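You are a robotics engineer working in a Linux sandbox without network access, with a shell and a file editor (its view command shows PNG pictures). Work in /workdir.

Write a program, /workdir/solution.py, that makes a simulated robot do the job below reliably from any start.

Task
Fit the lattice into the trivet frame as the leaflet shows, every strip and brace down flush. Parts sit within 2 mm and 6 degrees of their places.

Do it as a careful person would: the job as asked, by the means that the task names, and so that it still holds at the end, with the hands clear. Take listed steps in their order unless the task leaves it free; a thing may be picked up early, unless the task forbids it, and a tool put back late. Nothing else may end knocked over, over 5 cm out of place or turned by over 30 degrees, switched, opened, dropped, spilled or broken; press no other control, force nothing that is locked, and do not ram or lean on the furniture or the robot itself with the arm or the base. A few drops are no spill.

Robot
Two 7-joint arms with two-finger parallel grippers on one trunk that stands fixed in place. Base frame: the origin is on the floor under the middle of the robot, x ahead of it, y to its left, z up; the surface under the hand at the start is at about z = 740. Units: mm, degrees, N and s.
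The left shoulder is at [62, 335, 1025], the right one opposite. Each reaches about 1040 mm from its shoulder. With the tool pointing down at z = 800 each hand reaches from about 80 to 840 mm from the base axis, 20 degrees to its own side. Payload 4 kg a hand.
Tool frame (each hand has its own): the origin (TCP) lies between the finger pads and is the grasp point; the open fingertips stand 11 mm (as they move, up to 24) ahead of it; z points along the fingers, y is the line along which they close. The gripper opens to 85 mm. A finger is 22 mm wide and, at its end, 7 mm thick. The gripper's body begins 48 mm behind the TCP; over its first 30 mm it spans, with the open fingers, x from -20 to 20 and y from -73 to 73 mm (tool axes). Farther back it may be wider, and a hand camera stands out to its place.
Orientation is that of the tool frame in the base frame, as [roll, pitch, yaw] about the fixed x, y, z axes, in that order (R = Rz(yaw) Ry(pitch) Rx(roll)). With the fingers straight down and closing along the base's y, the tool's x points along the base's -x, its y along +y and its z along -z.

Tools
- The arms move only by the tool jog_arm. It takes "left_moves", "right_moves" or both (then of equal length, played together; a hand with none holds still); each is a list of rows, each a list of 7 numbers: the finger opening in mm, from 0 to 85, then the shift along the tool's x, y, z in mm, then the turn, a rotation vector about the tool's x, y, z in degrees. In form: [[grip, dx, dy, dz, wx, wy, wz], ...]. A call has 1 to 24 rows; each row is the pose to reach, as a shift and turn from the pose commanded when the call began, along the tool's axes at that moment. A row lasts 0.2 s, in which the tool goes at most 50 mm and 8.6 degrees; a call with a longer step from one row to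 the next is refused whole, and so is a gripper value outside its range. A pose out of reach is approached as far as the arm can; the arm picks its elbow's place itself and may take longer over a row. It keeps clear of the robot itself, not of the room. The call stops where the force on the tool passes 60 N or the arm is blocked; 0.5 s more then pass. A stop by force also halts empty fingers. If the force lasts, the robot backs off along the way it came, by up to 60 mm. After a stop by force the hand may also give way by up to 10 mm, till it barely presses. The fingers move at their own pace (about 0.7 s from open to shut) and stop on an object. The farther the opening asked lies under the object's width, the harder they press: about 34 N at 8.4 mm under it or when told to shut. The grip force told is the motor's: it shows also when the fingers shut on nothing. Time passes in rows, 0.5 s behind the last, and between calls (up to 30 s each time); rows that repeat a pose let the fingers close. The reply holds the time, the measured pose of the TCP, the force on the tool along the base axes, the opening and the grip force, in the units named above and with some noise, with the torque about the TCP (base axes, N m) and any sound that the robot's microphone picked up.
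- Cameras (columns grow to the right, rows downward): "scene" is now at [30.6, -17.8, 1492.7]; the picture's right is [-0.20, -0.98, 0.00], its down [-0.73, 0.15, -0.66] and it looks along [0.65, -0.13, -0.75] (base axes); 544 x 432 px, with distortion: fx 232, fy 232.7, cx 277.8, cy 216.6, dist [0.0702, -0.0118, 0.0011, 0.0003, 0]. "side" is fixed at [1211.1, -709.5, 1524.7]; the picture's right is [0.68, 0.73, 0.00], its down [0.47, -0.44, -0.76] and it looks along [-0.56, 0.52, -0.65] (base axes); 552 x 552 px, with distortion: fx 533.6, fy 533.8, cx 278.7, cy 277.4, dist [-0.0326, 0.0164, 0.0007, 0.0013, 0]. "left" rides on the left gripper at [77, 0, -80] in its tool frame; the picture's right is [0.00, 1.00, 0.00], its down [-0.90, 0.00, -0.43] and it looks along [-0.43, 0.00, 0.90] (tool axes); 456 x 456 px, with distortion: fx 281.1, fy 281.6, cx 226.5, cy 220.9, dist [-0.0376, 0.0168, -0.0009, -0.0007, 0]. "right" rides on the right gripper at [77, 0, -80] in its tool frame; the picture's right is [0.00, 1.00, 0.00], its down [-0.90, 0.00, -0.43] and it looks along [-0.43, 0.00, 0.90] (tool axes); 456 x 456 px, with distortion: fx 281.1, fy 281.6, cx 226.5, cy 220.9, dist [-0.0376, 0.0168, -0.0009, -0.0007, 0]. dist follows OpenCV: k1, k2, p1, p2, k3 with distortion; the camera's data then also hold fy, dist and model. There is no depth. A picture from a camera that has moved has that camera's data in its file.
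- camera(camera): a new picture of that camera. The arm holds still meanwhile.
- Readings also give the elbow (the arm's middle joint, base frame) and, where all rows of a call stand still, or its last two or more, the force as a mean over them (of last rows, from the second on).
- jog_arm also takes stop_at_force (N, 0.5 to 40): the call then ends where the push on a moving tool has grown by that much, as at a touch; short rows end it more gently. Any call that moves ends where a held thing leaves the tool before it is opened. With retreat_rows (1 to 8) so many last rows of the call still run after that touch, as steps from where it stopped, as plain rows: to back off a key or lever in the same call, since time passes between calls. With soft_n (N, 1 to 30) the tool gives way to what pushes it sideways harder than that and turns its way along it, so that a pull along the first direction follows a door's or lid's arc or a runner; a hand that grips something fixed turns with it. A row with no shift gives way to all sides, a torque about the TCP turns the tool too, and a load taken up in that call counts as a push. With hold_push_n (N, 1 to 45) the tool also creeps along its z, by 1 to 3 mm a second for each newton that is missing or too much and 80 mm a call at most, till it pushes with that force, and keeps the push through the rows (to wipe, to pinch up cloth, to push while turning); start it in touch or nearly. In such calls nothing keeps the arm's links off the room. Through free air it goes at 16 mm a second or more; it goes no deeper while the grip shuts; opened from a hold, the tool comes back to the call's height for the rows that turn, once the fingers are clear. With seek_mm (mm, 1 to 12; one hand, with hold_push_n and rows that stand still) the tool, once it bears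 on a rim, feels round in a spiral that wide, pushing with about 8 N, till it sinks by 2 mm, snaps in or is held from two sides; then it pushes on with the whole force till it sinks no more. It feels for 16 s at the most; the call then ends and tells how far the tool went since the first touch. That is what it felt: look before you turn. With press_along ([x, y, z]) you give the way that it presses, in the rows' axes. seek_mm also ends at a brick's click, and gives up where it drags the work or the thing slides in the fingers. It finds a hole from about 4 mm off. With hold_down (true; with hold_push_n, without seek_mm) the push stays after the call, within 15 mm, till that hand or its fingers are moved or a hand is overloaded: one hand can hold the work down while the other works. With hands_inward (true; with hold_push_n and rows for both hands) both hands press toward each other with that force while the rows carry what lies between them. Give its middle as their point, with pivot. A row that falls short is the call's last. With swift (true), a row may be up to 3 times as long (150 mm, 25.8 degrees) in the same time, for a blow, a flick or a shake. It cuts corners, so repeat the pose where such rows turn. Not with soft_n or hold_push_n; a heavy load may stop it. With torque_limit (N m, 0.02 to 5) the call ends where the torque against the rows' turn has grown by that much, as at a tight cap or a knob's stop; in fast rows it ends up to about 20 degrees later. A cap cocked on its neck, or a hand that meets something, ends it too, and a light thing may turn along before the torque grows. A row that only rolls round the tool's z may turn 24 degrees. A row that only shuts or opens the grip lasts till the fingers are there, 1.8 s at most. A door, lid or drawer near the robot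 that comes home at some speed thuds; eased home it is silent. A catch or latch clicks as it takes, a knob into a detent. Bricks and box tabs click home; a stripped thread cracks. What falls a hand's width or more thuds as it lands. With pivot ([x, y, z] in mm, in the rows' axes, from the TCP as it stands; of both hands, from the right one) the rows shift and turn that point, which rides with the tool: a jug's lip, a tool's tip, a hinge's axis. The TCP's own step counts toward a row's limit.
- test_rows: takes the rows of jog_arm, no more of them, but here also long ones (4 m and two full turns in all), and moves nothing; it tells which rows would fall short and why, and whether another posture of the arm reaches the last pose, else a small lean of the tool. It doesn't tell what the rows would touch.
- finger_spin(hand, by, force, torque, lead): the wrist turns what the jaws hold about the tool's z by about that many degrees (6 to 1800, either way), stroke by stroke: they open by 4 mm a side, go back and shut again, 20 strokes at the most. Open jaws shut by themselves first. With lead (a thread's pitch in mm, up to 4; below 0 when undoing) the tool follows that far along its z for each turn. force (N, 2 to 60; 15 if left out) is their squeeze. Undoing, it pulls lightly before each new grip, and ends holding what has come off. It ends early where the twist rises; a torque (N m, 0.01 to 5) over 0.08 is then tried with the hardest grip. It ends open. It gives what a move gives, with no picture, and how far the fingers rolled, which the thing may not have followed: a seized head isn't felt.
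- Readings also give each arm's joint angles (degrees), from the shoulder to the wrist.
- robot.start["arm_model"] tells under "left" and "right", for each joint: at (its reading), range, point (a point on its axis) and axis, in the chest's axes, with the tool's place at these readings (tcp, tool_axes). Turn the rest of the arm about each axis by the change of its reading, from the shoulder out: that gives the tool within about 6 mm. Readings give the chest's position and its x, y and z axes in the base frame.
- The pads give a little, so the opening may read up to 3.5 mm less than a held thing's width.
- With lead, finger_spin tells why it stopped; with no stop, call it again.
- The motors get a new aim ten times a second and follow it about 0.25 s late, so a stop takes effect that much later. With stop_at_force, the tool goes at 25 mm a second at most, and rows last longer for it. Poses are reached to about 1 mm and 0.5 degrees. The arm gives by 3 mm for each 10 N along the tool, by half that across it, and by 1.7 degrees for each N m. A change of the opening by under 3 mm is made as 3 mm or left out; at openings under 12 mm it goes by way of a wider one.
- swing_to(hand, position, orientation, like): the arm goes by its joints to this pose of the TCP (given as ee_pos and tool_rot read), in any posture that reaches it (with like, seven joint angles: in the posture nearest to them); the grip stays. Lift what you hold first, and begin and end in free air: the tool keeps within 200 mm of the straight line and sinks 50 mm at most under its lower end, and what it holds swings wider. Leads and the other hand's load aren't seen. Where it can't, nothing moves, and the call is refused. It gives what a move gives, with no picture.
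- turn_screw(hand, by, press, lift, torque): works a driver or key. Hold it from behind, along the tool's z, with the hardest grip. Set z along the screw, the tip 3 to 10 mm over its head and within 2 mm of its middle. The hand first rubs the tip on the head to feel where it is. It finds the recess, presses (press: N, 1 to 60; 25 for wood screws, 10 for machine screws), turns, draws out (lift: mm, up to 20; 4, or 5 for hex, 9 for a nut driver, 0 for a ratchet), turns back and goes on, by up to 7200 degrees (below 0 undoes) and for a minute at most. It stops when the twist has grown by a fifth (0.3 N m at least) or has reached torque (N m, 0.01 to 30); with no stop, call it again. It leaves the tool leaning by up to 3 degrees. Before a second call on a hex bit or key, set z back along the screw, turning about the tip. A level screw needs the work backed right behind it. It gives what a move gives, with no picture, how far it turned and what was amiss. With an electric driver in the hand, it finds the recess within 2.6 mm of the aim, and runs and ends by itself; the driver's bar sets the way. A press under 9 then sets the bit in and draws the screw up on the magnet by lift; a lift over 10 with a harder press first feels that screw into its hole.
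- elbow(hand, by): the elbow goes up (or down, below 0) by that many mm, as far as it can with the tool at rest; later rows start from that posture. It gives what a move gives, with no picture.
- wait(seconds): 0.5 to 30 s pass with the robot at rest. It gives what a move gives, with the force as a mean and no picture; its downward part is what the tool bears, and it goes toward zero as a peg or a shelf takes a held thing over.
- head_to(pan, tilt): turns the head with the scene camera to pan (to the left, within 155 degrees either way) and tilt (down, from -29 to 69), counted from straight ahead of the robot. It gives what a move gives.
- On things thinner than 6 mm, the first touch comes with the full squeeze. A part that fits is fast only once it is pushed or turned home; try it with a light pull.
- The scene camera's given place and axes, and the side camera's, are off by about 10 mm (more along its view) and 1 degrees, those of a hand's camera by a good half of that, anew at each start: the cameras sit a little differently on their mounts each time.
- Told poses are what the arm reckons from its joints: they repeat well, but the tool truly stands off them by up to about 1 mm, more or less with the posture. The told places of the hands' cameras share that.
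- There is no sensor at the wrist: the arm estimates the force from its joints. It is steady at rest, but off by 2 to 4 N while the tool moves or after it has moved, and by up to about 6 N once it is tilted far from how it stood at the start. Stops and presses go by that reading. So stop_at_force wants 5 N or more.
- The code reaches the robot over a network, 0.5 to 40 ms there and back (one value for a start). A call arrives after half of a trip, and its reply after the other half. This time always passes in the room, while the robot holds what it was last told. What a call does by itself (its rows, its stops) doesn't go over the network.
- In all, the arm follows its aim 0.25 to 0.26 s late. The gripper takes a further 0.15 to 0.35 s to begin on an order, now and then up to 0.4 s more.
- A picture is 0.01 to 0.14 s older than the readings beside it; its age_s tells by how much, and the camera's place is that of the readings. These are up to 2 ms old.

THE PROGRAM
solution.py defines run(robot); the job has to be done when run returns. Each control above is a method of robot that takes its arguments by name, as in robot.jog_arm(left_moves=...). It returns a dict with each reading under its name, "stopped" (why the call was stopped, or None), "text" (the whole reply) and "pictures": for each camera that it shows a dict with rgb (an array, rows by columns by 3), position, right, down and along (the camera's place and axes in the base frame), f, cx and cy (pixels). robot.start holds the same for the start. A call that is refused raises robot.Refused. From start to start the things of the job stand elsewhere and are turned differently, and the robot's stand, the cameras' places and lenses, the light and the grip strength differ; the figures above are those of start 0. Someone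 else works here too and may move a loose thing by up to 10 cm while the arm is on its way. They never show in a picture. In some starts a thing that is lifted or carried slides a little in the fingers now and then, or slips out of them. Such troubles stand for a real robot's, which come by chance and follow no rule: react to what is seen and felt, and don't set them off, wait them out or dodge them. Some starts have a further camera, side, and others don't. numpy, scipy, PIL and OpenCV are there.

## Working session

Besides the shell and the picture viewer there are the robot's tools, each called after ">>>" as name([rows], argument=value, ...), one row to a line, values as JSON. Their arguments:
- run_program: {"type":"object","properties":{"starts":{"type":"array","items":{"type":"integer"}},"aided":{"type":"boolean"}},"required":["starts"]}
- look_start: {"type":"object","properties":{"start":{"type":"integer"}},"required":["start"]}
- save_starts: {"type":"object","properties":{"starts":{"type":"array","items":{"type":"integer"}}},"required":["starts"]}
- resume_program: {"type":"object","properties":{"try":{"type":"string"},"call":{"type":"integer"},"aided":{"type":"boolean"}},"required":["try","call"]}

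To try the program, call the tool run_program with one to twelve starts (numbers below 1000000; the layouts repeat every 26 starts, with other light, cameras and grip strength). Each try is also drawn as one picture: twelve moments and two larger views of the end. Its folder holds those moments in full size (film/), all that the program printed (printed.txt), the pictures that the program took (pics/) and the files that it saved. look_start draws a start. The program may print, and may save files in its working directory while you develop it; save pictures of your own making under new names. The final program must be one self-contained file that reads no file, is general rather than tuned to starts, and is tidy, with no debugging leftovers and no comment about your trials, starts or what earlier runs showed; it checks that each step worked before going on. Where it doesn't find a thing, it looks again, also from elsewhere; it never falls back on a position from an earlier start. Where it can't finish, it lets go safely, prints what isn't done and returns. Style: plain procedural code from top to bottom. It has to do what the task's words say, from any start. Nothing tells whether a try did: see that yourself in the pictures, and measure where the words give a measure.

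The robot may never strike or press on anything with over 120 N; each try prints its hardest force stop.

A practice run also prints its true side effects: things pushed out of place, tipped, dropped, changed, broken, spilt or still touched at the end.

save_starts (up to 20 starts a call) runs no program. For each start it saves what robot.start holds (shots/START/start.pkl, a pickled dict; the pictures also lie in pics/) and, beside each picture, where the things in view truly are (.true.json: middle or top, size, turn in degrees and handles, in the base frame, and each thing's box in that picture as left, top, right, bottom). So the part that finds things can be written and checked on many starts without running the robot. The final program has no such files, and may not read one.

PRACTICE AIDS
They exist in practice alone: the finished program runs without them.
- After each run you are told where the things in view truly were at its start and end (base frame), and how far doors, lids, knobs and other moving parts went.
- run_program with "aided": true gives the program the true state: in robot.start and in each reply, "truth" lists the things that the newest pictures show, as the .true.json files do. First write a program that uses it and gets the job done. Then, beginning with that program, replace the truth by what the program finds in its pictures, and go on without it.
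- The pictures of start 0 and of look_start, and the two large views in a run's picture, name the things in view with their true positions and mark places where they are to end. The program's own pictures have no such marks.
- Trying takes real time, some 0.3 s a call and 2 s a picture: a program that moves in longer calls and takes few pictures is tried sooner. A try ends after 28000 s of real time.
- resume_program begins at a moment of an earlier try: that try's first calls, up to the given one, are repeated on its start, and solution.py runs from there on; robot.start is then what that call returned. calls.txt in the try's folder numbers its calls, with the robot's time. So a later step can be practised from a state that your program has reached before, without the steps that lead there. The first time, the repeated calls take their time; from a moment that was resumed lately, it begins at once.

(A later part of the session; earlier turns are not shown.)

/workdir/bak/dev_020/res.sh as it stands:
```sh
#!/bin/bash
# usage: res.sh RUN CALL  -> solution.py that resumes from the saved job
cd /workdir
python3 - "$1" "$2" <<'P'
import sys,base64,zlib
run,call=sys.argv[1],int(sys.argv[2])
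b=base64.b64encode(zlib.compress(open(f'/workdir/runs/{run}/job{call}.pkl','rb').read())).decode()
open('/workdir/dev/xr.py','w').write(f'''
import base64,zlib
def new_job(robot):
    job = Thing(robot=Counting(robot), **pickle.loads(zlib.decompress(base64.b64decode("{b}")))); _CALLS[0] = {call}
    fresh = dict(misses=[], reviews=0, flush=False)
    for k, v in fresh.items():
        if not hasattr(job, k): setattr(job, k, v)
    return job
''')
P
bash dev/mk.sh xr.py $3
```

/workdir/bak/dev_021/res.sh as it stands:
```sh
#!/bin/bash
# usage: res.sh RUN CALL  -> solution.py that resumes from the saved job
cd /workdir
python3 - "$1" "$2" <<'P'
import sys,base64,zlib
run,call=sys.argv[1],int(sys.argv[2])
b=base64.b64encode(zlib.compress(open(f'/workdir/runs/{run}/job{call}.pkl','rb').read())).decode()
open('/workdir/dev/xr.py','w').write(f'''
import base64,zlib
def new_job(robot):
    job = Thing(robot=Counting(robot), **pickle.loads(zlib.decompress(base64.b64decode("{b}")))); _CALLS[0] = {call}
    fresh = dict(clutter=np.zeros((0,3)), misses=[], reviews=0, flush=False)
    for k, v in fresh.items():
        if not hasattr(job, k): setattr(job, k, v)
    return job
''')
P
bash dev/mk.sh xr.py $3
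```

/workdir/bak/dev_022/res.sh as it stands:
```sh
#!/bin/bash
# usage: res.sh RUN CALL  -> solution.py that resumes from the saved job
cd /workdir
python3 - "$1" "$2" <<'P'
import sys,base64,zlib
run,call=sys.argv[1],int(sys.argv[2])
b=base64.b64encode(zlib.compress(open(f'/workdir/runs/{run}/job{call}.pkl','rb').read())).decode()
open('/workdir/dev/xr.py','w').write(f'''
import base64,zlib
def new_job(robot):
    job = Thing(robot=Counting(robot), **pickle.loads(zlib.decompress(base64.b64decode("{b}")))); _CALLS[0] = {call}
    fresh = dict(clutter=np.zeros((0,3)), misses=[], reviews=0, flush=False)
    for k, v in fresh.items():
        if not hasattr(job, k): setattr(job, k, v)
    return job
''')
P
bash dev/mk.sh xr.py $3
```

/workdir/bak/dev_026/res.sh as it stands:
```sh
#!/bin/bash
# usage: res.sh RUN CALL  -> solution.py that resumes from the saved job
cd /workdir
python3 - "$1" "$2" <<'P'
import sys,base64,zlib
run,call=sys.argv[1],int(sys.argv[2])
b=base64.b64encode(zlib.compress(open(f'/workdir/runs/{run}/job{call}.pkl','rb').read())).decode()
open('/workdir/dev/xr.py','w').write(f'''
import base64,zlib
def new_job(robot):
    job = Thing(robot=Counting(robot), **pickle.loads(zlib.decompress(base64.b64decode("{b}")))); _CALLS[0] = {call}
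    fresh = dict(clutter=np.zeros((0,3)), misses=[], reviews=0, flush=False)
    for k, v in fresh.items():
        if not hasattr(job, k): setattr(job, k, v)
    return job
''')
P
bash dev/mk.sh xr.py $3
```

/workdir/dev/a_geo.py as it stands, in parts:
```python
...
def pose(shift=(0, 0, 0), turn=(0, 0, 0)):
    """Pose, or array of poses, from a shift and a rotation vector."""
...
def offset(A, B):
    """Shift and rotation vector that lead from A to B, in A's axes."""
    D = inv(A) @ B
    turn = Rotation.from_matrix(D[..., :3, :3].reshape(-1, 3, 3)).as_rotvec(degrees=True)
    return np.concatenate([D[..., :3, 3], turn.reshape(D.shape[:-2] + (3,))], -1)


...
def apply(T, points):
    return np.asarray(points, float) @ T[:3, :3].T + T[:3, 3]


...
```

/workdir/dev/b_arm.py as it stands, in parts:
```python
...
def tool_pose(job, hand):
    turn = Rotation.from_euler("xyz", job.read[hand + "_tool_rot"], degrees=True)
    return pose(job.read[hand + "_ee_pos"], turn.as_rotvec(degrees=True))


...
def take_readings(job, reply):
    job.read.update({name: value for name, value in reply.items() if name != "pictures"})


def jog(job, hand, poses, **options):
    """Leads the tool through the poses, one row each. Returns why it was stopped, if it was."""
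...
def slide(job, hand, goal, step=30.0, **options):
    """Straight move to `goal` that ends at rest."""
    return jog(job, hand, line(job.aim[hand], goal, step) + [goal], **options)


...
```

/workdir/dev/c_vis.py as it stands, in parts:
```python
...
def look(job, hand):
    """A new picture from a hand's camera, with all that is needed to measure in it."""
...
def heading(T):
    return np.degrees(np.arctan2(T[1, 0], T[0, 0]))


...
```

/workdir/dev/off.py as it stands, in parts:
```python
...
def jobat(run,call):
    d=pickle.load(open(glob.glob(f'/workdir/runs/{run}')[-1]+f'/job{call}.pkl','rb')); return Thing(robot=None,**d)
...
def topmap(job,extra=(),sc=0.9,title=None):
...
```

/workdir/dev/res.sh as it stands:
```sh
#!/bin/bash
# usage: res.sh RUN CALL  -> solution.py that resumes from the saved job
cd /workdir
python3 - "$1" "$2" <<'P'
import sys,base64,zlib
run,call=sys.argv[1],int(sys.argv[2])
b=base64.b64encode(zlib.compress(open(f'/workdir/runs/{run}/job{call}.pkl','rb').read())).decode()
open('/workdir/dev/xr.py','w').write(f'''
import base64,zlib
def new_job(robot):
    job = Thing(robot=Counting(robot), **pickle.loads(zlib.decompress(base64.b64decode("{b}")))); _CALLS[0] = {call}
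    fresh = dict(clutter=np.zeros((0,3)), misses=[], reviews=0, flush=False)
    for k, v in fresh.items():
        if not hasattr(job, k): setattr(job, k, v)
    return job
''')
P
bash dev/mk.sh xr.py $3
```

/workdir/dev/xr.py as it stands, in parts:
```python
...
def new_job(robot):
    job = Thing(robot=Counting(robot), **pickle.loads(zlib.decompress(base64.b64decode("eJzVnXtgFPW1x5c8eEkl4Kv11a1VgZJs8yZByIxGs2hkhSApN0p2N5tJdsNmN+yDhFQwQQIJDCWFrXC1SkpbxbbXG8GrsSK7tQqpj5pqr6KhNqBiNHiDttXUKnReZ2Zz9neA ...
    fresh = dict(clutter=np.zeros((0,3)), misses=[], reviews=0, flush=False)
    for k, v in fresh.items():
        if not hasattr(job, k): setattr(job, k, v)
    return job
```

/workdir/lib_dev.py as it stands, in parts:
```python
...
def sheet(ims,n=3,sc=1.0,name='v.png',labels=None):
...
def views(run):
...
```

```bash
cd /workdir && grep -n -B25 -A12 STOP runs/026_start22/log.txt | cut -c1-230; cat dev/off.py; cat lib_dev.py
```

```text
219-  held [143, 144] 0.77 129 [ 0.19 -0.05  0.28 -0.02 -0.19  0.15]
220-  trace 21:0.0 20:0.1 19:-0.3 18:-0.2 17:-0.2 16:-0.2 15:-0.3 14:-0.3 13:0.6 11:0.8 9:0.0 7:0.1 5:-0.1 3:-0.1 1:-0.2 0:0.3 -1:1.3 -2:2.2
221-  seated [145, 146] 0.0 0.2 0.88 [-0.45  1.29]
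222--- call 780 t 1022.0 cpu 95 MB 255
223-PICK brace [593.74  54.51 753.01] left 29.8 18.0 [ -21.88   24.14    0.    -14.71  119.84 -119.84] 12.0
224-  last look 147 0.99 110 [0.86 0.08 0.01 0.   0.13 0.06]
225-  floor -2.0 -0.8965809272374372 F=[-0.2, 0.7, 3.5] w=29.5 ff=0.0
226-  closed 18.0 18.0 F=[-1.6, 1.6, 4.8] w=18.0 ff=17.2
227--- call 794 t 1045.5 cpu 99 MB 255
228-HAND OVER left [572.82 128.05 878.7 ] [ 0.08 -0.92 -0.38] [ 13.     0.   -26.32   0.     0.   180.  ] 12.8
229-  held [148] 0.83 67 [ 0.26  0.4  -0.65  0.01  0.01  0.18]
230-  held [149] 0.81 42 [-0.83 -0.96  0.16 -0.01 -0.01 -0.03]
231-  closed 4.7 5.0 F=[0.7, 1.6, 2.5] w=4.7 ff=24.2
232--- call 808 t 1067.5 cpu 101 MB 255
233-INSERT brace right [ 23. -69.]
234-  work 0.88 609 [-0.72  0.35  0.81  0.04  0.05  0.02]
235-  held [150, 151] 0.9 115 [-0.38  0.43  0.04 -0.    0.02  0.02]
236-  work 0.89 496 [-0.15 -0.15  0.66  0.04  0.05  0.  ]
237-  held [152, 153] 0.84 92 [-0.22  0.02  0.57 -0.03  0.14 -0.05]
238-  trace 21:0.0 20:-0.1 19:-0.3 18:0.1 17:-0.1 16:0.9 15:0.7 14:1.2 w0.0 13:0.5 11:0.2 9:-0.1 8:0.1
239-  seated [154, 155] 8.0 8.1 0.95 [ 1.76 -0.58]
240--- call 838 t 1098.5 cpu 102 MB 255
241-NUDGE brace [790.    98.83 742.01] left [37.39 89.8   0.  ] [-28.72 200.92   0.  ] [787.06  81.65 770.73  -8.   -13.86 -30.  ]
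242-  last look 156 0.94 134 [ 0.27 -0.02 -0.33 -0.   -0.09 -0.01]
243-  bearing -0.20686921076821818 F=[-2.6, 2.0, 3.8] w=0.0 ff=16.7
244:STOP stopped in row 21 (left hand): the force on the tool passed its limit at 60 N (the readings are from after the stop); the commanded pose is now the measured one
245-TROUBLE the left hand was stopped: stopped in row 21 (left hand): the force on the tool passed its limit at 60 N (the readings are from after the stop); the commanded pose is now the measured one 
246--- call 851 t 1127.8 cpu 113 MB 255
247-  frame 157 0.9 [ 0.19 -0.09  0.43  0.02  0.02 -0.03]
248--- call 858 t 1138.5 cpu 113 MB 255
249-  cand 0.94 [820.  167.5] 90 14 brace 0.95 549 [821.61 168.72 742.01] True
250-inspect brace [821.85 168.68 742.01] 89.7 [-0.  1. -0.] 0.95 162
251--- call 871 t 1152.2 cpu 115 MB 255
252-NUDGE brace [821.85 168.68 742.01] left [-32.82  79.65   0.  ] [-60.67 138.1    0.  ] [831.86 152.58 770.73  -4.14 -15.45 -15.  ]
253-  last look 163 0.91 132 [ 0.19 -0.03 -0.43 -0.01 -0.05 -0.01]
254-  bearing -0.09630721900043682 F=[-1.9, 0.7, 4.4] w=0.0 ff=17.4
255-  drawn -0.19630721900045955 F=[-0.7, -0.2, 3.2] w=0.0 ff=16.8 [ 1.89  1.1  -2.37  0.03  0.1  -0.1 ]
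256--- call 886 t 1183.6 cpu 124 MB 255
import sys,pickle,time,glob
sys.path.insert(0,'/workdir')
import os; os.chdir('/workdir')
import lib_dev
from lib_dev import sheet
for f in sorted(glob.glob('/workdir/dev/[a-h]_*.py')): exec(compile(open(f).read(),f,'exec'))
np.set_printoptions(suppress=True,linewidth=200,precision=2)
def log(*a): print(*a)
def blank(read):
    job = Thing(robot=None, read=dict(read), frame=None, leaflet=None, boards=[], loose=[], slots=[], bench=BENCH, mount={h:np.eye(4) for h in HANDS}, mount_doubt=10.0,
                held={h: None for h in HANDS}, opening={h: 85.0 for h in HANDS}, random=np.random.default_rng(0),
                shoulder={h: np.array([60.0, 330.0 * SIDE[h], 1025.0]) for h in HANDS})
    job.aim={h:tool_pose(job,h) for h in HANDS}
    return job
def replay(job,p):
    job.read=dict(p['state']); job.robot=Thing(camera=lambda camera:{'pictures':{camera:p}})
    v=look(job,p['hand']); v.tag=p.get('tag'); return v
def draw(job,view,items,sc=2,crop=None):
    im=cv2.resize(view.picture['rgb'],None,fx=sc,fy=sc,interpolation=cv2.INTER_CUBIC)
    for it in items:
        shape,T=it[:2]; col=it[2] if len(it)>2 else (0,255,255)
        s=seen_edges(job,view,SHAPES[shape] if isinstance(shape,str) else shape,T)
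        if len(s.points)==0: continue
        for u in edge_geometry(s,T)[0]: cv2.circle(im,(int((u[0]+.5)*sc),int((u[1]+.5)*sc)),1 if sc>1.5 else 0,col,-1)
    return im
def drawboxes(job,view,B,im,sc,col=(255,0,255)):
    eye=inv(camera_pose(job,view))
    for b in B:
        for ax in range(3):
            for s1 in (-1,1):
                for s2 in (-1,1):
                    o=b[3]+s1*b[4,(ax+1)%3]*b[(ax+1)%3]+s2*b[4,(ax+2)%3]*b[(ax+2)%3]
                    Q=apply(eye,o+np.linspace(-1,1,8)[:,None]*b[4,ax]*b[ax]); Q=Q[Q[:,2]>15]
                    if len(Q)>1: cv2.polylines(im,[np.clip((pixels(view,Q)+.5)*sc,-5000,5000).astype(np.int32)],False,col,1)
    return im
def load(run):
    d=pickle.load(open(glob.glob(f'/workdir/runs/{run}')[-1]+'/job.pkl','rb')); return Thing(robot=None,**d)

def eye_of(start):
    st=lib_dev.start(start) if isinstance(start,int) else start; j=blank(st); return {h:inv(tool_pose(j,h))@told_pose(st['pictures'][h]) for h in HANDS}
def jobat(run,call):
    d=pickle.load(open(glob.glob(f'/workdir/runs/{run}')[-1]+f'/job{call}.pkl','rb')); return Thing(robot=None,**d)
def marks(job,view,shape,T,sc=4,size=150,blockers=None,mid=None):
    s=seen_edges(job,view,SHAPES[shape] if isinstance(shape,str) else shape,T,blockers)
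    im=cv2.resize(view.picture['rgb'],None,fx=sc,fy=sc,interpolation=cv2.INTER_CUBIC)
    c=in_sight(job,view,T[None,:3,3] if mid is None else np.array([mid],float))[0][0]
    if len(s.points):
        miss,con,_=edge_offsets(s,T,1.5)
        for u,m,k in zip(edge_geometry(s,T)[0],miss,con):
            cv2.circle(im,(int((u[0]+.5)*sc),int((u[1]+.5)*sc)),1 if sc<4 else 2,(0,0,255) if k<=5 else (0,255,0) if abs(m)<.8 else (255,0,255),-1)
    x,y=(np.clip(c-size/2,0,456-size)*sc).astype(int)
    return im[y:y+int(size*sc),x:x+int(size*sc)]
def topmap(job,extra=(),sc=0.9,title=None):
    im=np.full((int(660*sc),int(1320*sc),3),255,np.uint8)
    def px(P): return np.c_[(660-P[:,1])*sc,(960-P[:,0])*sc].astype(np.int32)
    def B(bs,col):
        for b in bs:
            c=b[3]+(grid((-1,1),(-1,1),(-1,1))*b[4])@b[:3]
            cv2.polylines(im,[cv2.convexHull(px(c))],True,col,1)
    for x in range(400,960,100): cv2.line(im,(0,int((960-x)*sc)),(im.shape[1],int((960-x)*sc)),(230,230,230)); cv2.putText(im,str(x),(0,int((960-x)*sc)),0,.4,(0,0,0))
    for y in range(-600,660,100): cv2.line(im,(int((660-y)*sc),0),(int((660-y)*sc),im.shape[0]),(230,230,230)); cv2.putText(im,str(y),(int((660-y)*sc),10),0,.4,(0,0,0))
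    B(leaflet_boxes(job),(150,150,150)); B(fixed_things(job),(0,0,200)); B(loose_things(job),(200,0,0))
    for e in extra: B(e,(0,160,0))
    return im
import json,glob,pickle,numpy as np
def truth(s):
    out=[]
    for f in sorted(glob.glob(f'shots/{s}/pics/*.true.json')):
        for t in json.load(open(f))['things']:
            if not any(t['name']==o['name'] and t['centre']==o['centre'] for o in out): out.append(t)
    return sorted(out,key=lambda t:(t['name'],t['centre']))
def start(s): return pickle.load(open(f'shots/{s}/start.pkl','rb'))
import cv2
def proj(p,P):
    P=np.asarray(P,float); d=P-p['position']
    x=d@p['right']/(d@p['along']); y=d@p['down']/(d@p['along'])
    k1,k2,p1,p2,k3=p['dist']; r=x*x+y*y; f=1+k1*r+k2*r*r+k3*r**3
    return np.stack([p['cx']+p['f']*(x*f+2*p1*x*y+p2*(r+2*x*x)),p['cy']+p['fy']*(y*f+p1*(r+2*y*y)+2*p2*x*y)],-1)
def warp(p,o,u,v,w,h,s=1):
    U,V=np.meshgrid(np.arange(int(w*s))/s,np.arange(int(h*s))/s)
    P=np.array(o)+U[...,None]*np.array(u)+V[...,None]*np.array(v)
    m=proj(p,P).astype(np.float32)
    return cv2.remap(p['rgb'],m[...,0],m[...,1],cv2.INTER_CUBIC)
def sheet(ims,n=3,sc=1.0,name='v.png',labels=None):
    out=[]
    for i,im in enumerate(ims):
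        im=cv2.resize(np.ascontiguousarray(im),None,fx=sc,fy=sc,interpolation=cv2.INTER_CUBIC)
        if im.ndim==2: im=np.dstack([im]*3)
        cv2.putText(im,str(labels[i] if labels else i),(5,22),0,.7,(255,0,0),2); out.append(im)
    H=max(o.shape[0] for o in out); W=max(o.shape[1] for o in out)
    out=[np.pad(o,((0,H-o.shape[0]),(0,W-o.shape[1]),(0,0))) for o in out]
    while len(out)%n: out.append(out[0]*0)
    cv2.imwrite(name,np.vstack([np.hstack(out[i:i+n]) for i in range(0,len(out),n)])[...,::-1])
def views(run):
    import os
    out=[]; f=open(glob.glob(f'/workdir/runs/{run}')[-1]+'/views.pkl','rb')
    while True:
        try: p=pickle.load(f)
        except (EOFError,pickle.UnpicklingError): return out
        if p['rgb'].ndim<3: p['rgb']=cv2.imdecode(p['rgb'],1)
        out.append(p)
```

```bash
cd /workdir && export OMP_NUM_THREADS=1 && ls runs/026_start22 | head -80 | tr '\n' ' '; grep -nE "^ *(84[5-9]|85[0-3])\b" runs/026_start22/calls.txt | cut -c1-300; sed -n 255,300p runs/026_start22/log.txt | cut -c1-200; cat > dev/t32.py <<'E'
exec(open('/workdir/dev/off.py').read())
job=jobat('026_start22',838)
V=lib_dev.views('026_start22')
sheet([V[i]['rgb'] for i in (156,157,162,163)],n=4,sc=0.8)
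im=topmap(job); cv2.imwrite('v2.png',im[...,::-1])
print(V[156]['state']['left_joint angles'],V[156]['state']['left_elbow'],V[156]['state']['right_ee_pos'],V[156]['state']['right_elbow'])
j2=jobat('026_start22',851); print({k:v for k,v in j2.read.items() if k not in('arm_model','text')})
print(job.leaflet[:3,3],heading(job.leaflet))
E
python3 dev/t32.py
```

```text
calls.txt film film.png job0.pkl job1028.pkl job1042.pkl job145.pkl job160.pkl job169.pkl job208.pkl job215.pkl job255.pkl job262.pkl job301.pkl job308.pkl job352.pkl job360.pkl job403.pkl job409.pkl job457.pkl job468.pkl job472.pkl job485.pkl job49.pkl job492.pkl job525.pkl job538.pkl job576.pkl job586.pkl job623.pkl job629.pkl job668.pkl job676.pkl job708.pkl job714.pkl job722.pkl job734.pkl job740.pkl job780.pkl job794.pkl job808.pkl job838.pkl job851.pkl job858.pkl job871.pkl job886.pkl job897.pkl job909.pkl job922.pkl job925.pkl job926.pkl job930.pkl job940.pkl job954.pkl job965.pkl job997.pkl log.txt pics printed.txt solution.py views.pkl 845:845 1118.8 s jog_arm
846:846 1119.7 s jog_arm
847:847 1120.6 s jog_arm
848:848 1121.5 s jog_arm
849:849 1122.4 s jog_arm
850:850 1123.3 s jog_arm
851:851 1127.8 s jog_arm
852:852 1129.2 s jog_arm
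853:853 1131.3 s jog_arm
  drawn -0.19630721900045955 F=[-0.7, -0.2, 3.2] w=0.0 ff=16.8 [ 1.89  1.1  -2.37  0.03  0.1  -0.1 ]
-- call 886 t 1183.6 cpu 124 MB 255
  cand 0.95 [770. 290.] 96 15 brace 0.93 526 [768.28 293.82 741.4 ] True
inspect brace [768.24 292.93 742.01] 89.9 [-0.  1. -0.] 0.83 168
-- call 897 t 1194.3 cpu 126 MB 255
PICK brace [768.24 292.93 742.01] left 31.0 18.0 [  23.96   23.36    0.     -7.56 -123.66  123.66] 12.0
  last look 169 0.98 134 [ 0.42 -0.02  0.38  0.   -0.35 -0.03]
  floor -2.0 -0.8373950564439383 F=[-1.9, 0.4, 2.3] w=30.2 ff=0.0
  closed 18.0 18.0 F=[-0.7, 0.4, 2.9] w=18.0 ff=17.6
-- call 909 t 1211.7 cpu 129 MB 255
HAND OVER left [657.96 122.24 908.39] [ 0.18 -0.98 -0.02] [-15.54   0.   -26.18   9.42   0.   179.75] 14.5
  elbow left 34
    rose 30 [-0.72  0.31  1.2   0.03 -0.05  0.04] 1.4 None
  elbow left 25
    rose 25 [-0.26  0.17  0.04  0.15 -0.08  0.1 ] 1.2 None
  held [170] 0.98 92 [ 0.08  0.5  -0.31  0.01  0.28  1.1 ]
  held [171] 0.77 49 [-0.61 -1.15  0.15  0.02  0.06 -1.07]
  closed 4.7 5.0 F=[-0.2, 0.8, 2.1] w=4.7 ff=24.5
-- call 922 t 1231.5 cpu 130 MB 255
INSERT brace right [23. 69.]
  work 0.89 663 [-0.16 -0.03  0.45  0.03  0.06  0.01]
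  held [172] 0.5 46 [-0.71 -3.16  0.22  0.14 -0.35 -0.13]
TROUBLE the brace does not sit in the fingers as it should 
-- call 925 t 1234.7 cpu 131 MB 255
TROUBLE a part slipped out of the right hand 
-- call 926 t 1237.7 cpu 131 MB 255
  frame 173 0.89 [0.06 0.13 0.01 0.   0.03 0.04]
-- call 930 t 1245.7 cpu 131 MB 255
  cand 0.88 [ 575. -270.] 141 15 brace 0.95 291 [ 575.77 -267.22  748.5 ] True
inspect brace [ 576.14 -267.97  749.75] 140.7 [-0.22  0.95 -0.24] 0.89 178
-- call 940 t 1255.3 cpu 133 MB 255
PICK brace [ 576.14 -267.97  749.75] right 29.8 18.0 [ -21.88   24.14    0.    -14.71  119.84 -119.84] 12.0
  elbow right 19
    rose 13 [ 0.07 -0.04 -0.11  0.   -0.   -0.  ] 1.2 None
  last look 179 0.97 110 [0.9  0.05 0.1  0.   0.09 0.06]
  floor -3.0 -3.552172479714727 F=[1.2, 1.1, 3.3] w=30.2 ff=0.1
  closed 18.0 18.0 F=[1.2, 1.1, 3.4] w=18.0 ff=17.9
-- call 954 t 1276.6 cpu 137 MB 255
HAND OVER right [625.25  94.99 947.98] [ 0.35  0.22 -0.91] [  15.54    0.     26.18   -0.   -174.     -0.  ] 14.9
  held [180] 0.99 74 [-1.73  0.86 -0.8  -0.03 -0.06  0.81]
  held [181] 0.9 34 [ 1.86 -0.83  0.35  0.01 -0.01  0.12]
  closed 5.0 5.0 F=[-0.1, 1.2, -0.5] w=5.0 ff=25.1
-- call 965 t 1293.6 cpu 138 MB 255
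INSERT brace left [23. 69.]
  work 0.85 606 [ 1.5  -0.42  0.49 -0.01 -0.03 -0.09]
  held [182, 183] 0.74 95 [-0.29  0.15  1.18  0.12 -0.06  0.1 ]
[18.0, 61.5, 3.0, 47.0, -7.5, 56.1, 16.4] [412.9, 221.0, 1224.9] [680.6, -58.4, 857.8] [377.0, -128.9, 1215.0]
{'stopped': 'stopped in row 21 (left hand): the force on the tool passed its limit at 60 N (the readings are from after the stop); the commanded pose is now the measured one', 'clock': 1127.8, 'left_ee_pos': [822.2, 166.9, 770.5], 'left_tool_rot': [-179.9, -16.0, -30.0], 'left_contact_force': [-1.8, 2.9, 1.5], 'left_wrist_torque': [-0.17, 0.03, 0.21], 'left_grip_width': 0.0, 'left_finger_force': 17.1, 'left_joint angles': [10.2, 71.1, 1.3, 36.1, -7.8, 58.0, 23.3], 'left_elbow': [452.7, 265.1, 1161.0], 'right_ee_pos': [680.6, -58.3, 857.8], 'right_tool_rot': [-179.8, -0.1, -40.7], 'right_contact_force': [1.4, 1.6, 0.9], 'right_wrist_torque': [-0.13, 0.14, 0.12], 'right_grip_width': 60.1, 'right_finger_force': 0.1, 'right_joint angles': [33.4, 62.6, 33.5, 41.2, -29.7, 81.6, -52.6], 'right_elbow': [377.0, -128.9, 1215.0], 'chest position': [0.3, -0.2, 1024.9], 'chest axes': [[1.0, 0.0, 0.0], [0.0, 1.0, 0.0], [0.0, 0.0, 1.0]], 'head pan, tilt': [-14.6, 49.3], 'left_mean force': [-0.51, 2.07, -1.28], 'right_mean force': [1.37, 1.53, 0.89], "left joints allow a turn about the tool's z of": [160.0, -210.0], "right joints allow a turn about the tool's z of": [130.0, -240.0], 'stopped in row 6 (left hand)': 'the held thing left the tool; the commanded pose is now the measured one', 'stopped in row 5 (left hand)': 'the held thing left the tool; the commanded pose is now the measured one', 'stops so far': '1, the hardest at 60 N', 'stopped in row 21 (left hand)': 'the force on the tool passed its limit at 60 N (the readings are from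 after the stop); the commanded pose is now the measured one'}
[482.65 -47.28 740.01] -1.2904291887810584
```

View /workdir/v.png

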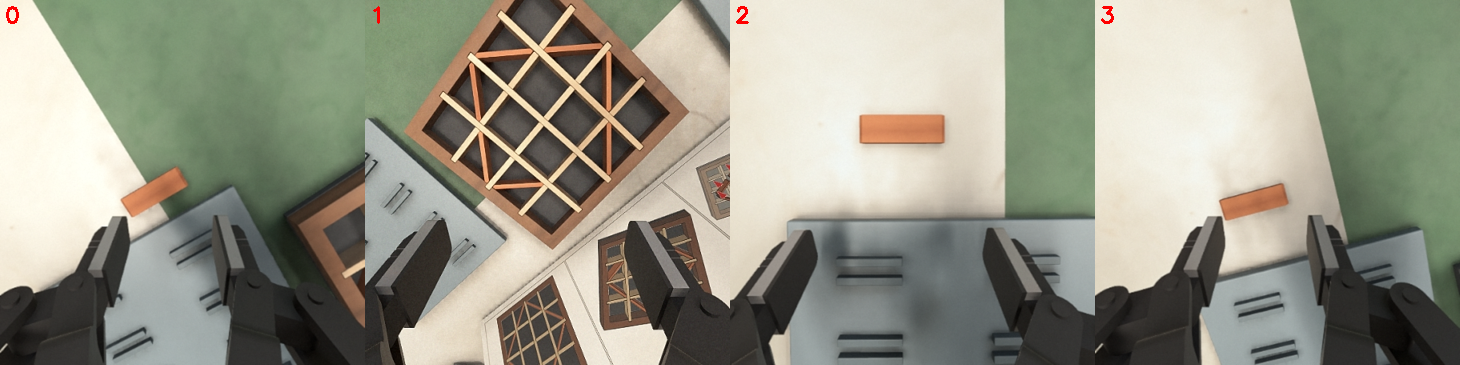

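View /workdir/v2.png

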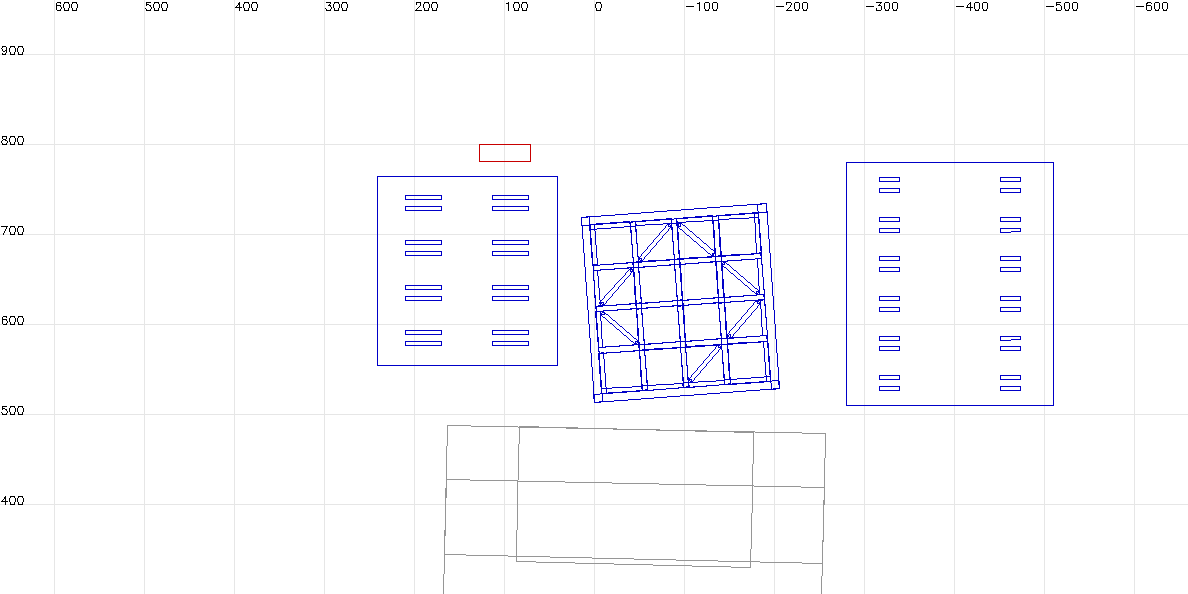

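```bash
cd /workdir && export OMP_NUM_THREADS=1 && cat > dev/t33.py <<'E'
exec(open('/workdir/dev/off.py').read())
def fk(st,hand,q):
    m=st['arm_model'][hand]; T=np.eye(4); pts=[]
    for j,a in zip(m['joints'],q):
        p=np.array(j['point'],float); pts.append(apply(T,p))
        T=T@pose(p)@pose(turn=np.array(j['axis'])*(a-j['at']))@pose(-p)
    c=np.array(st['chest position'])
    return apply(T,m['tcp'])+c, T[:3,:3]@np.array(m['tool_axes'])[2], np.array(pts)+c
st=lib_dev.start(8); print(st['arm_model']['left'])
q=np.array(st['left_joint angles']); print(q, st['left_ee_pos'], st['right_ee_pos'])
g=q+(-180,-2*q[1],-180,0,0,0,0)
for s in np.linspace(0,1,9):
    p,z,pts=fk(st,'left',q+s*(g-q)); print(s,p,z,pts[3])
for s in range(26):
    try: t=lib_dev.start(s)
    except Exception: continue
    print(s,np.round(t['left_joint angles']),np.round(t['left_ee_pos']),np.round(t['right_joint angles']),np.round(t['right_ee_pos']))
E
python3 dev/t33.py
cat > dev/x22.py <<'E'

def run(robot):
    job = new_job(robot)
    take_readings(job, robot.start)
    hand='left'
    job.opening[hand]=0.0
    here=tool_pose(job,hand); job.aim[hand]=here
    print(here[:3,3], job.read['left_joint angles'], job.read['left_contact_force'])
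    start=here
    for s in np.arange(1,21)/20:
        r=jog(job,hand,[pose(s*np.array([37.39,89.8,0]))@start])
        print(s,offset(job.aim[hand],tool_pose(job,hand))[:3],job.read['left_ee_pos'],job.read['left_contact_force'],job.read['left_wrist_torque'],job.read['left_joint angles'],job.read['left_elbow'],r)
        if r: break
    look(job,hand)
E
bash dev/res.sh 026_start22 838 x22.py
```

```text
{'at': [135.49, -41.45, 87.18, 91.14, 41.44, 90.9, 131.64], 'range': [[-175.0, 175.0], [-126.0, 126.0], [-175.0, 175.0], [2.0, 145.0], [-175.0, 175.0], [-117.0, 117.0], [-175.0, 175.0]], 'point': [[60.0, 330.0, -128.4], [63.8, 326.2, 0.0], [167.5, 419.2, 157.7], [263.2, 513.7, 319.6], [398.1, 354.9, 327.5], [468.3, 275.6, 329.3], [468.5, 275.4, 161.9]], 'axis': [[0.0, 0.0, -1.0], [0.7011, -0.7131, 0.0], [0.472, 0.464, 0.7496], [0.5684, 0.4898, -0.6611], [0.6644, -0.7472, 0.0176], [0.7473, 0.6645, 0.0008], [0.0019, -0.0009, -1.0]], 'slides': [False, False, False, False, False, False, False], 'tcp': [468.8, 275.2, 19.8], 'tool_axes': [[-1.0, 0.0, -0.0018], [0.0, 1.0, -0.0009], [0.0019, -0.0009, -1.0]]}
[135.5 -41.4  87.2  91.1  41.4  90.9 131.6] [468.9, 275.2, 1044.7] [527.0, -133.0, 1010.9]Traceback (most recent call last):
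  File "/workdir/dev/t33.py", line 13, in <module>
    p,z,pts=fk(st,'left',q+s*(g-q)); print(s,p,z,pts[3])
            ~~^^^^^^^^^^^^^^^^^^^^^
  File "/workdir/dev/t33.py", line 4, in fk
    for j,a in zip(m['joints'],q):
                   ~^^^^^^^^^^
KeyError: 'joints'
```

>>> resume_program(try="026_start22", call=850)

```text
start 22: the program ran to its end; ended at 1138 s after 21 calls; force stops 0; side effects: trivet brace is still touched; picture: runs/027_start22/film.png
truly, at the start (base frame, mm): trivet frame middle [730.0, -111.0, 754.0], turned -86.0 degrees; bearer strip middle [755.0, -395.0, 760.0], turned 90.0 degrees; cross strip middle [623.0, -395.0, 760.0], turned 90.0 degrees; bearer strip middle [711.0, -395.0, 760.0], turned 90.0 degrees; cross strip middle [661.0, -272.0, 749.0], turned 178.0 degrees; bearer strip middle [667.0, -395.0, 760.0], turned 90.0 degrees; cross strip middle [497.0, -456.0, 758.0], turned -41.0 degrees; cherry brace middle [753.0, 91.0, 760.0], turned -92.0 degrees; cherry brace middle [688.0, 217.0, 760.0], turned -161.0 degrees; cherry brace middle [666.0, 134.0, 760.0], turned 4.0 degrees; cherry brace middle [588.0, 65.0, 760.0], turned 37.0 degrees; cherry brace middle [600.0, 136.0, 760.0], turned -85.0 degrees; cherry brace middle [720.0, 249.0, 749.0], turned 178.0 degrees; cherry brace middle [635.0, 188.0, 760.0], turned 90.0 degrees; cherry brace middle [556.0, 177.0, 760.0], turned 130.0 degrees; trivet leaflet middle [390.0, -41.0, 873.0], turned 89.0 degrees
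truly, at the end (base frame, mm): trivet frame middle [624.0, -95.0, 754.0], turned -86.0 degrees; bearer strip middle [623.0, -95.0, 759.0], turned 94.0 degrees; cross strip middle [623.0, -95.0, 759.0], turned -176.0 degrees; bearer strip middle [669.0, -92.0, 759.0], turned 94.0 degrees; cross strip middle [620.0, -49.0, 759.0], turned -176.0 degrees; bearer strip middle [578.0, -98.0, 759.0], turned 94.0 degrees; cross strip middle [627.0, -141.0, 759.0], turned 4.0 degrees; cherry brace middle [826.0, 179.0, 742.0], turned -90.0 degrees; cherry brace middle [642.0, -24.0, 759.0], turned 139.0 degrees; cherry brace middle [606.0, -166.0, 759.0], turned -41.0 degrees; cherry brace middle [690.0, -67.0, 759.0], turned 139.0 degrees; cherry brace middle [694.0, -113.0, 759.0], turned 49.0 degrees; cherry brace middle [595.0, -28.0, 759.0], turned -131.0 degrees; cherry brace middle [556.0, -123.0, 759.0], turned 139.0 degrees; cherry brace middle [651.0, -162.0, 759.0], turned -131.0 degrees; brace board middle [660.0, 140.0, 748.0], turned 90.0 degrees
 42.2, -7.7, 53.6, 17.8] [437.1, 223.0, 1179.0] None
0.25 [0.7  1.01 0.3 ] [796.8, 103.0, 770.3] [-1.3, 1.3, 2.6] [-0.5, 0.15, 0.08] [16.1, 68.6, 2.3, 41.9, -7.7, 53.8, 18.2] [438.1, 226.8, 1178.0] None
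0.3 [-0.05  0.9  -0.12] [798.0, 108.0, 770.5] [-2.2, 1.9, 3.0] [-0.37, -0.08, 0.51] [15.6, 68.7, 2.2, 41.9, -7.7, 53.9, 18.6] [439.0, 229.9, 1177.9] None
0.35 [ 0.47  1.52 -0.08] [800.0, 111.7, 770.6] [-2.0, 0.6, 3.0] [-0.18, -0.16, 0.24] [15.2, 68.9, 2.1, 41.3, -7.7, 54.3, 19.0] [439.9, 232.0, 1176.0] None
0.4 [0.38 1.85 0.21] [801.7, 115.9, 770.3] [-1.4, -0.5, 2.8] [-0.38, 0.11, 0.13] [14.8, 69.0, 2.0, 41.1, -7.7, 54.5, 19.3] [441.1, 234.8, 1174.8] None
0.45 [0.1  1.22 0.03] [803.6, 121.1, 770.4] [-1.1, 0.1, 3.0] [-0.19, 0.05, 0.04] [14.4, 69.1, 2.0, 40.7, -7.7, 54.7, 19.7] [441.9, 238.2, 1173.9] None
0.5 [0.08 0.53 0.02] [805.8, 126.2, 770.4] [-1.9, -0.5, 3.7] [0.0, 0.04, 0.28] [13.9, 69.3, 1.9, 40.4, -7.8, 54.9, 20.2] [443.0, 240.9, 1173.0] None
0.55 [ 0.31  0.63 -0.02] [807.8, 130.5, 770.5] [-2.5, -0.2, 3.2] [-0.12, -0.08, 0.23] [13.5, 69.4, 1.8, 40.0, -7.8, 55.2, 20.5] [444.0, 242.9, 1172.0] None
0.6 [0.16 1.15 0.04] [809.3, 134.6, 770.4] [-3.4, -0.6, 3.4] [-0.07, -0.14, 0.28] [13.1, 69.6, 1.7, 39.6, -7.8, 55.5, 20.9] [445.8, 246.1, 1171.1] None
0.65 [0.53 1.51 0.05] [811.3, 138.6, 770.5] [-2.9, -0.7, 4.3] [-0.21, 0.14, 0.23] [12.7, 69.8, 1.6, 39.1, -7.8, 55.8, 21.2] [447.0, 249.0, 1170.1] None
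0.7 [-0.09 -0.22 -0.03] [813.5, 144.9, 770.4] [-2.7, 0.5, 3.0] [-0.16, -0.11, 0.27] [12.2, 70.0, 1.6, 38.7, -7.8, 56.1, 21.6] [448.0, 251.8, 1167.9] None
0.75 [-0.36  0.98 -0.21] [814.5, 148.5, 770.5] [-3.7, 0.4, 4.0] [-0.12, -0.06, 0.11] [11.8, 70.2, 1.5, 38.2, -7.8, 56.5, 22.0] [448.9, 254.0, 1167.2] None
0.8 [-0.35  1.54 -0.21] [816.1, 152.5, 770.5] [-1.8, -0.1, 3.2] [-0.24, 0.08, 0.07] [11.4, 70.3, 1.4, 38.1, -7.8, 56.5, 22.4] [448.9, 257.0, 1166.9] None
0.85 [-0.01  0.29 -0.11] [818.9, 157.9, 770.5] [-2.4, 0.3, 3.0] [-0.22, -0.23, 0.23] [10.9, 70.6, 1.3, 37.2, -7.8, 57.1, 22.8] [451.0, 260.0, 1164.1] None
0.9 [-0.27 -0.03 -0.18] [820.7, 162.8, 770.5] [-2.2, 0.9, 2.3] [-0.35, -0.36, 0.11] [10.5, 70.8, 1.3, 36.9, -7.8, 57.3, 23.1] [452.1, 263.1, 1163.0] None
0.95 [-0.22  0.39 -0.17] [822.4, 166.9, 770.5] [-2.4, 0.1, 2.7] [0.03, -0.14, 0.27] [10.1, 71.0, 1.2, 36.3, -7.9, 57.6, 23.5] [453.0, 266.0, 1161.0] None
1.0 [-0.25  1.09 -0.18] [823.9, 170.8, 770.5] [-2.7, 0.8, 2.5] [-0.31, 0.0, 0.21] [9.7, 71.2, 1.1, 35.9, -7.9, 58.0, 23.9] [454.0, 268.0, 1160.1] None
```

```bash
cd /workdir && export OMP_NUM_THREADS=1 && python3 - <<'E'
s=open('dev/t33.py').read()
s=s.replace("""    for j,a in zip(m['joints'],q):
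        p=np.array(j['point'],float); pts.append(apply(T,p))
        T=T@pose(p)@pose(turn=np.array(j['axis'])*(a-j['at']))@pose(-p)""","""    for p,ax,at,a in zip(m['point'],m['axis'],m['at'],q):
        p=np.array(p,float); pts.append(apply(T,p))
        T=T@pose(p)@pose(turn=np.array(ax)*(a-at))@pose(-p)""").replace("; print(st['arm_model']['left'])","")
open('dev/t33.py','w').write(s)
E
python3 dev/t33.py; head -5 runs/027_start22/printed.txt | cut -c1-250
cat > dev/x22.py <<'E'

def run(robot):
    job = new_job(robot)
    take_readings(job, robot.start)
    hand='left'
    job.opening[hand]=0.0
    here=tool_pose(job,hand); job.aim[hand]=here
    start=here
    for goal,opt in ((pose((37.39,89.8,0)),{}),(pose((0,0,0)),{}),(pose((37.39,89.8,0)),dict(stop_at_force=20))):
        r=slide(job,hand,goal@start,5.0,**opt)
        print(job.read['clock'],offset(job.aim[hand],tool_pose(job,hand))[:3],job.read['left_ee_pos'],job.read['left_contact_force'],r)
E
bash dev/res.sh 026_start22 838 x22.py
```

```text
[135.5 -41.4  87.2  91.1  41.4  90.9 131.6] [468.9, 275.2, 1044.7] [527.0, -133.0, 1010.9]
0.0 [ 468.74  274.85 1044.81] [ 0. -0. -1.] [ 262.93  513.27 1344.54]
0.125 [ 451.11  305.94 1158.84] [ 0.29  0.03 -0.96] [ 151.07  521.42 1388.14]
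0.25 [ 418.33  300.22 1229.69] [ 0.47  0.17 -0.87] [  68.22  474.37 1419.79]
0.375 [ 403.24  267.73 1244.1 ] [ 0.53  0.33 -0.78] [  37.78  400.01 1438.96]
0.5 [ 414.38  237.84 1207.06] [ 0.47  0.46 -0.75] [  63.62  333.76 1445.39]
0.625 [ 435.4   229.91 1139.81] [ 0.35  0.52 -0.78] [ 129.46  306.82 1439.01]
0.75 [ 448.17  241.03 1072.63] [ 0.18  0.46 -0.87] [ 204.35  336.04 1419.85]
0.875 [ 451.17  260.59 1034.76] [ 0.03  0.28 -0.96] [ 252.8   418.12 1388.13]
1.0 [ 452.29  291.66 1044.66] [ 0. -0. -1.] [ 246.51  530.12 1344.37]
0 [ 18.  23. -22.  77.   8.  81. 141.] [ 453.   81. 1054.] [-38.  30. -75.  81.  29.  91. 145.] [ 468. -276. 1091.]
1 [-32.  44. -68.  81.  40.  82. 145.] [547. 307. 983.] [-16.  16. -50.  88.  12.  82. 146.] [ 420. -187. 1077.]
2 [  6.  33. -34.  70.  18.  82. 142.] [ 530.  118. 1026.] [-24.  33. -59.  90.  29.  74. 141.] [ 492. -231.  989.]
3 [ -6.  33. -43.  81.  23.  75. 141.] [518. 166. 992.] [-36.  34. -77.  84.  33.  88. 140.] [ 475. -264. 1060.]
4 [ -39.    6.    5.   98.   -0.   76. -136.] [ 314.  569. 1057.] [ -3.  18. -40.  80.  12.  85. 143.] [ 435. -148. 1092.]
5 [-19.  24. -47.  82.  18.  81. 152.] [ 488.  240. 1056.] [-37.  33. -77.  84.  32.  88. 141.] [ 472. -270. 1068.]
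6 [-14.  32. -52.  83.  25.  77. 141.] [ 508.  194. 1007.] [-20.  30. -57.  80.  25.  84. 144.] [ 497. -218. 1051.]
7 [-34.  32. -68.  92.  30.  77. 142.] [ 474.  268. 1011.] [ 22.  22. -16.  74.   6.  85. 143.] [ 454.  -78. 1077.]
8 [136. -41.  87.  91.  41.  91. 132.] [ 469.  275. 1045.] [  1.  34. -40.  74.  21.  79. 141.] [ 527. -133. 1011.]
9 [-36.  40. -69.  86.  38.  79. 145.] [520. 315. 988.] [ -8.  18. -44.  86.  13.  81. 143.] [ 431. -162. 1068.]
10 [ -6.  28. -38.  79.  17.  79. 149.] [ 509.  191. 1034.] [-31.  36. -57.  84.  30.  76. 152.] [ 531. -316.  987.]
11 [ -4.  20. -22.  86.   8.  76. 162.] [ 485.  244. 1037.] [-31.  33. -71.  85.  31.  84. 140.] [ 484. -247. 1039.]
12 [  8.  20. -31.  79.  10.  84. 142.] [ 443.  121. 1077.] [-35.  30. -74.  81.  29.  90. 144.] [ 474. -266. 1083.]
13 [-26.  34. -70.  81.  32.  86. 138.] [ 493.  228. 1050.] [-16.  32. -53.  84.  26.  77. 141.] [ 505. -201. 1006.]
14 [-10.  34. -49.  81.  26.  77. 140.] [515. 172. 998.] [-23.  32. -64.  80.  28.  86. 141.] [ 496. -223. 1056.]
15 [-29.  19. -67.  88.  18.  85. 142.] [ 412.  203. 1091.] [-13.  29. -49.  78.  22.  83. 145.] [ 507. -197. 1047.]
16 [-12.  28. -41.  88.  19.  71. 149.] [498. 218. 990.] [-32.  33. -70.  88.  31.  81. 140.] [ 481. -254. 1026.]
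17 [ -26.    6.   16.   97.   -2.   77. -138.] [ 328.  553. 1064.] [-26.  30. -59.  88.  26.  77. 144.] [ 486. -243. 1013.]
18 [-19.  33. -46.  81.  24.  76. 152.] [536. 261. 998.] [-30.  22. -72.  87.  21.  86. 138.] [ 416. -197. 1086.]
19 [  5.  29. -27.  74.  13.  80. 149.] [ 522.  151. 1030.] [  26.   31.   54.   81.  -25.   81. -151.] [ 537. -386. 1021.]
20 [-26.  33. -69.  80.  31.  87. 139.] [ 493.  229. 1056.] [-10.  18. -46.  88.  13.  80. 144.] [ 427. -172. 1064.]
21 [-10.  28. -40.  85.  18.  74. 148.] [ 503.  207. 1004.] [-32.  33. -71.  86.  31.  83. 140.] [ 481. -252. 1037.]
22 [ 14.  21. -24.  78.   9.  82. 142.] [ 448.  101. 1065.] [  34.   26.   66.   80.  -24.   89. -150.] [ 501. -379. 1081.]
23 [-10.  30. -42.  85.  20.  73. 146.] [506. 198. 994.] [-25.  33. -66.  82.  30.  84. 140.] [ 494. -226. 1044.]
24 [ -8.  32. -44.  82.  22.  75. 142.] [513. 177. 994.] [-31.  22. -72.  88.  20.  85. 138.] [ 413. -202. 1084.]
25 [ -30.   25.   12.   85.   -6.   70. -137.] [432. 623. 991.] [-46.  36. -87.  90.  36.  88. 139.] [ 453. -301. 1054.]
[787.3  81.8 770.4] [18.3, 68.2, 2.9, 42.9, -7.6, 53.4, 16.1] [-2.6, 2.0, 3.8]
0.05 [ 0.17  1.54 -0.16] [788.5, 84.9, 770.6] [-1.7, -0.3, 3.1] [-0.15, -0.1, 0.25] [17.8, 68.2, 2.7, 43.0, -7.7, 53.2, 16.7] [434.0, 216.1, 1181.1] None
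0.1 [ 0.31  1.33 -0.12] [790.6, 89.5, 770.6] [-1.7, 0.2, 3.5] [-0.29, -0.08, 0.22] [17.4, 68.3, 2.6, 42.7, -7.7, 53.3, 17.0] [435.0, 217.9, 1180.0] None
0.15 [ 0.57  1.74 -0.05] [792.5, 93.5, 770.6] [-1.8, 0.9, 2.8] [-0.42, -0.13, 0.25] [17.0, 68.4, 2.5, 42.5, -7.7, 53.5, 17.4] [436.2, 221.0, 1180.0] None
0.2 [0.92 1.96 0.16] [794.6, 97.6, 770.5] [-1.1, 1.4, 2.7] [-0.38, 0.06, 0.08] [16.6, 68.5, 2.4, 42.2, -7.7, 53.6, 17.8] [437.1, 223.0, 1179.0] None
```

>>> resume_program(try="026_start22", call=850)

```text
start 22: the program ran to its end; ended at 1137 s after 3 calls; force stops 0; side effects: trivet brace is still touched; picture: runs/028_start22/film.png
truly, at the start (base frame, mm): trivet frame middle [730.0, -111.0, 754.0], turned -86.0 degrees; bearer strip middle [755.0, -395.0, 760.0], turned 90.0 degrees; cross strip middle [623.0, -395.0, 760.0], turned 90.0 degrees; bearer strip middle [711.0, -395.0, 760.0], turned 90.0 degrees; cross strip middle [661.0, -272.0, 749.0], turned 178.0 degrees; bearer strip middle [667.0, -395.0, 760.0], turned 90.0 degrees; cross strip middle [497.0, -456.0, 758.0], turned -41.0 degrees; cherry brace middle [753.0, 91.0, 760.0], turned -92.0 degrees; cherry brace middle [688.0, 217.0, 760.0], turned -161.0 degrees; cherry brace middle [666.0, 134.0, 760.0], turned 4.0 degrees; cherry brace middle [588.0, 65.0, 760.0], turned 37.0 degrees; cherry brace middle [600.0, 136.0, 760.0], turned -85.0 degrees; cherry brace middle [720.0, 249.0, 749.0], turned 178.0 degrees; cherry brace middle [635.0, 188.0, 760.0], turned 90.0 degrees; cherry brace middle [556.0, 177.0, 760.0], turned 130.0 degrees; trivet leaflet middle [390.0, -41.0, 873.0], turned 89.0 degrees
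truly, at the end (base frame, mm): trivet frame middle [624.0, -95.0, 754.0], turned -86.0 degrees; bearer strip middle [623.0, -95.0, 759.0], turned 94.0 degrees; cross strip middle [623.0, -95.0, 759.0], turned -176.0 degrees; bearer strip middle [669.0, -92.0, 759.0], turned 94.0 degrees; cross strip middle [620.0, -49.0, 759.0], turned -176.0 degrees; bearer strip middle [578.0, -98.0, 759.0], turned 94.0 degrees; cross strip middle [627.0, -141.0, 759.0], turned 4.0 degrees; cherry brace middle [827.0, 172.0, 742.0], turned -90.0 degrees; cherry brace middle [642.0, -24.0, 759.0], turned 139.0 degrees; cherry brace middle [606.0, -166.0, 759.0], turned -41.0 degrees; cherry brace middle [690.0, -67.0, 759.0], turned 139.0 degrees; cherry brace middle [694.0, -113.0, 759.0], turned 49.0 degrees; cherry brace middle [595.0, -28.0, 759.0], turned -131.0 degrees; cherry brace middle [556.0, -123.0, 759.0], turned 139.0 degrees; cherry brace middle [651.0, -162.0, 759.0], turned -131.0 degrees; brace board middle [660.0, 140.0, 748.0], turned 90.0 degrees
1128.0 [-0.27  1.   -0.29] [823.9, 170.9, 770.6] [-2.9, -0.3, 4.8] None
1132.7 [-0.41 -3.2  -0.22] [788.5, 84.8, 770.5] [-0.4, 3.0, 5.7] None
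1137.4 [ 0.46  1.85 -0.18] [824.1, 169.8, 770.7] [-1.7, -0.8, 5.3] None
```

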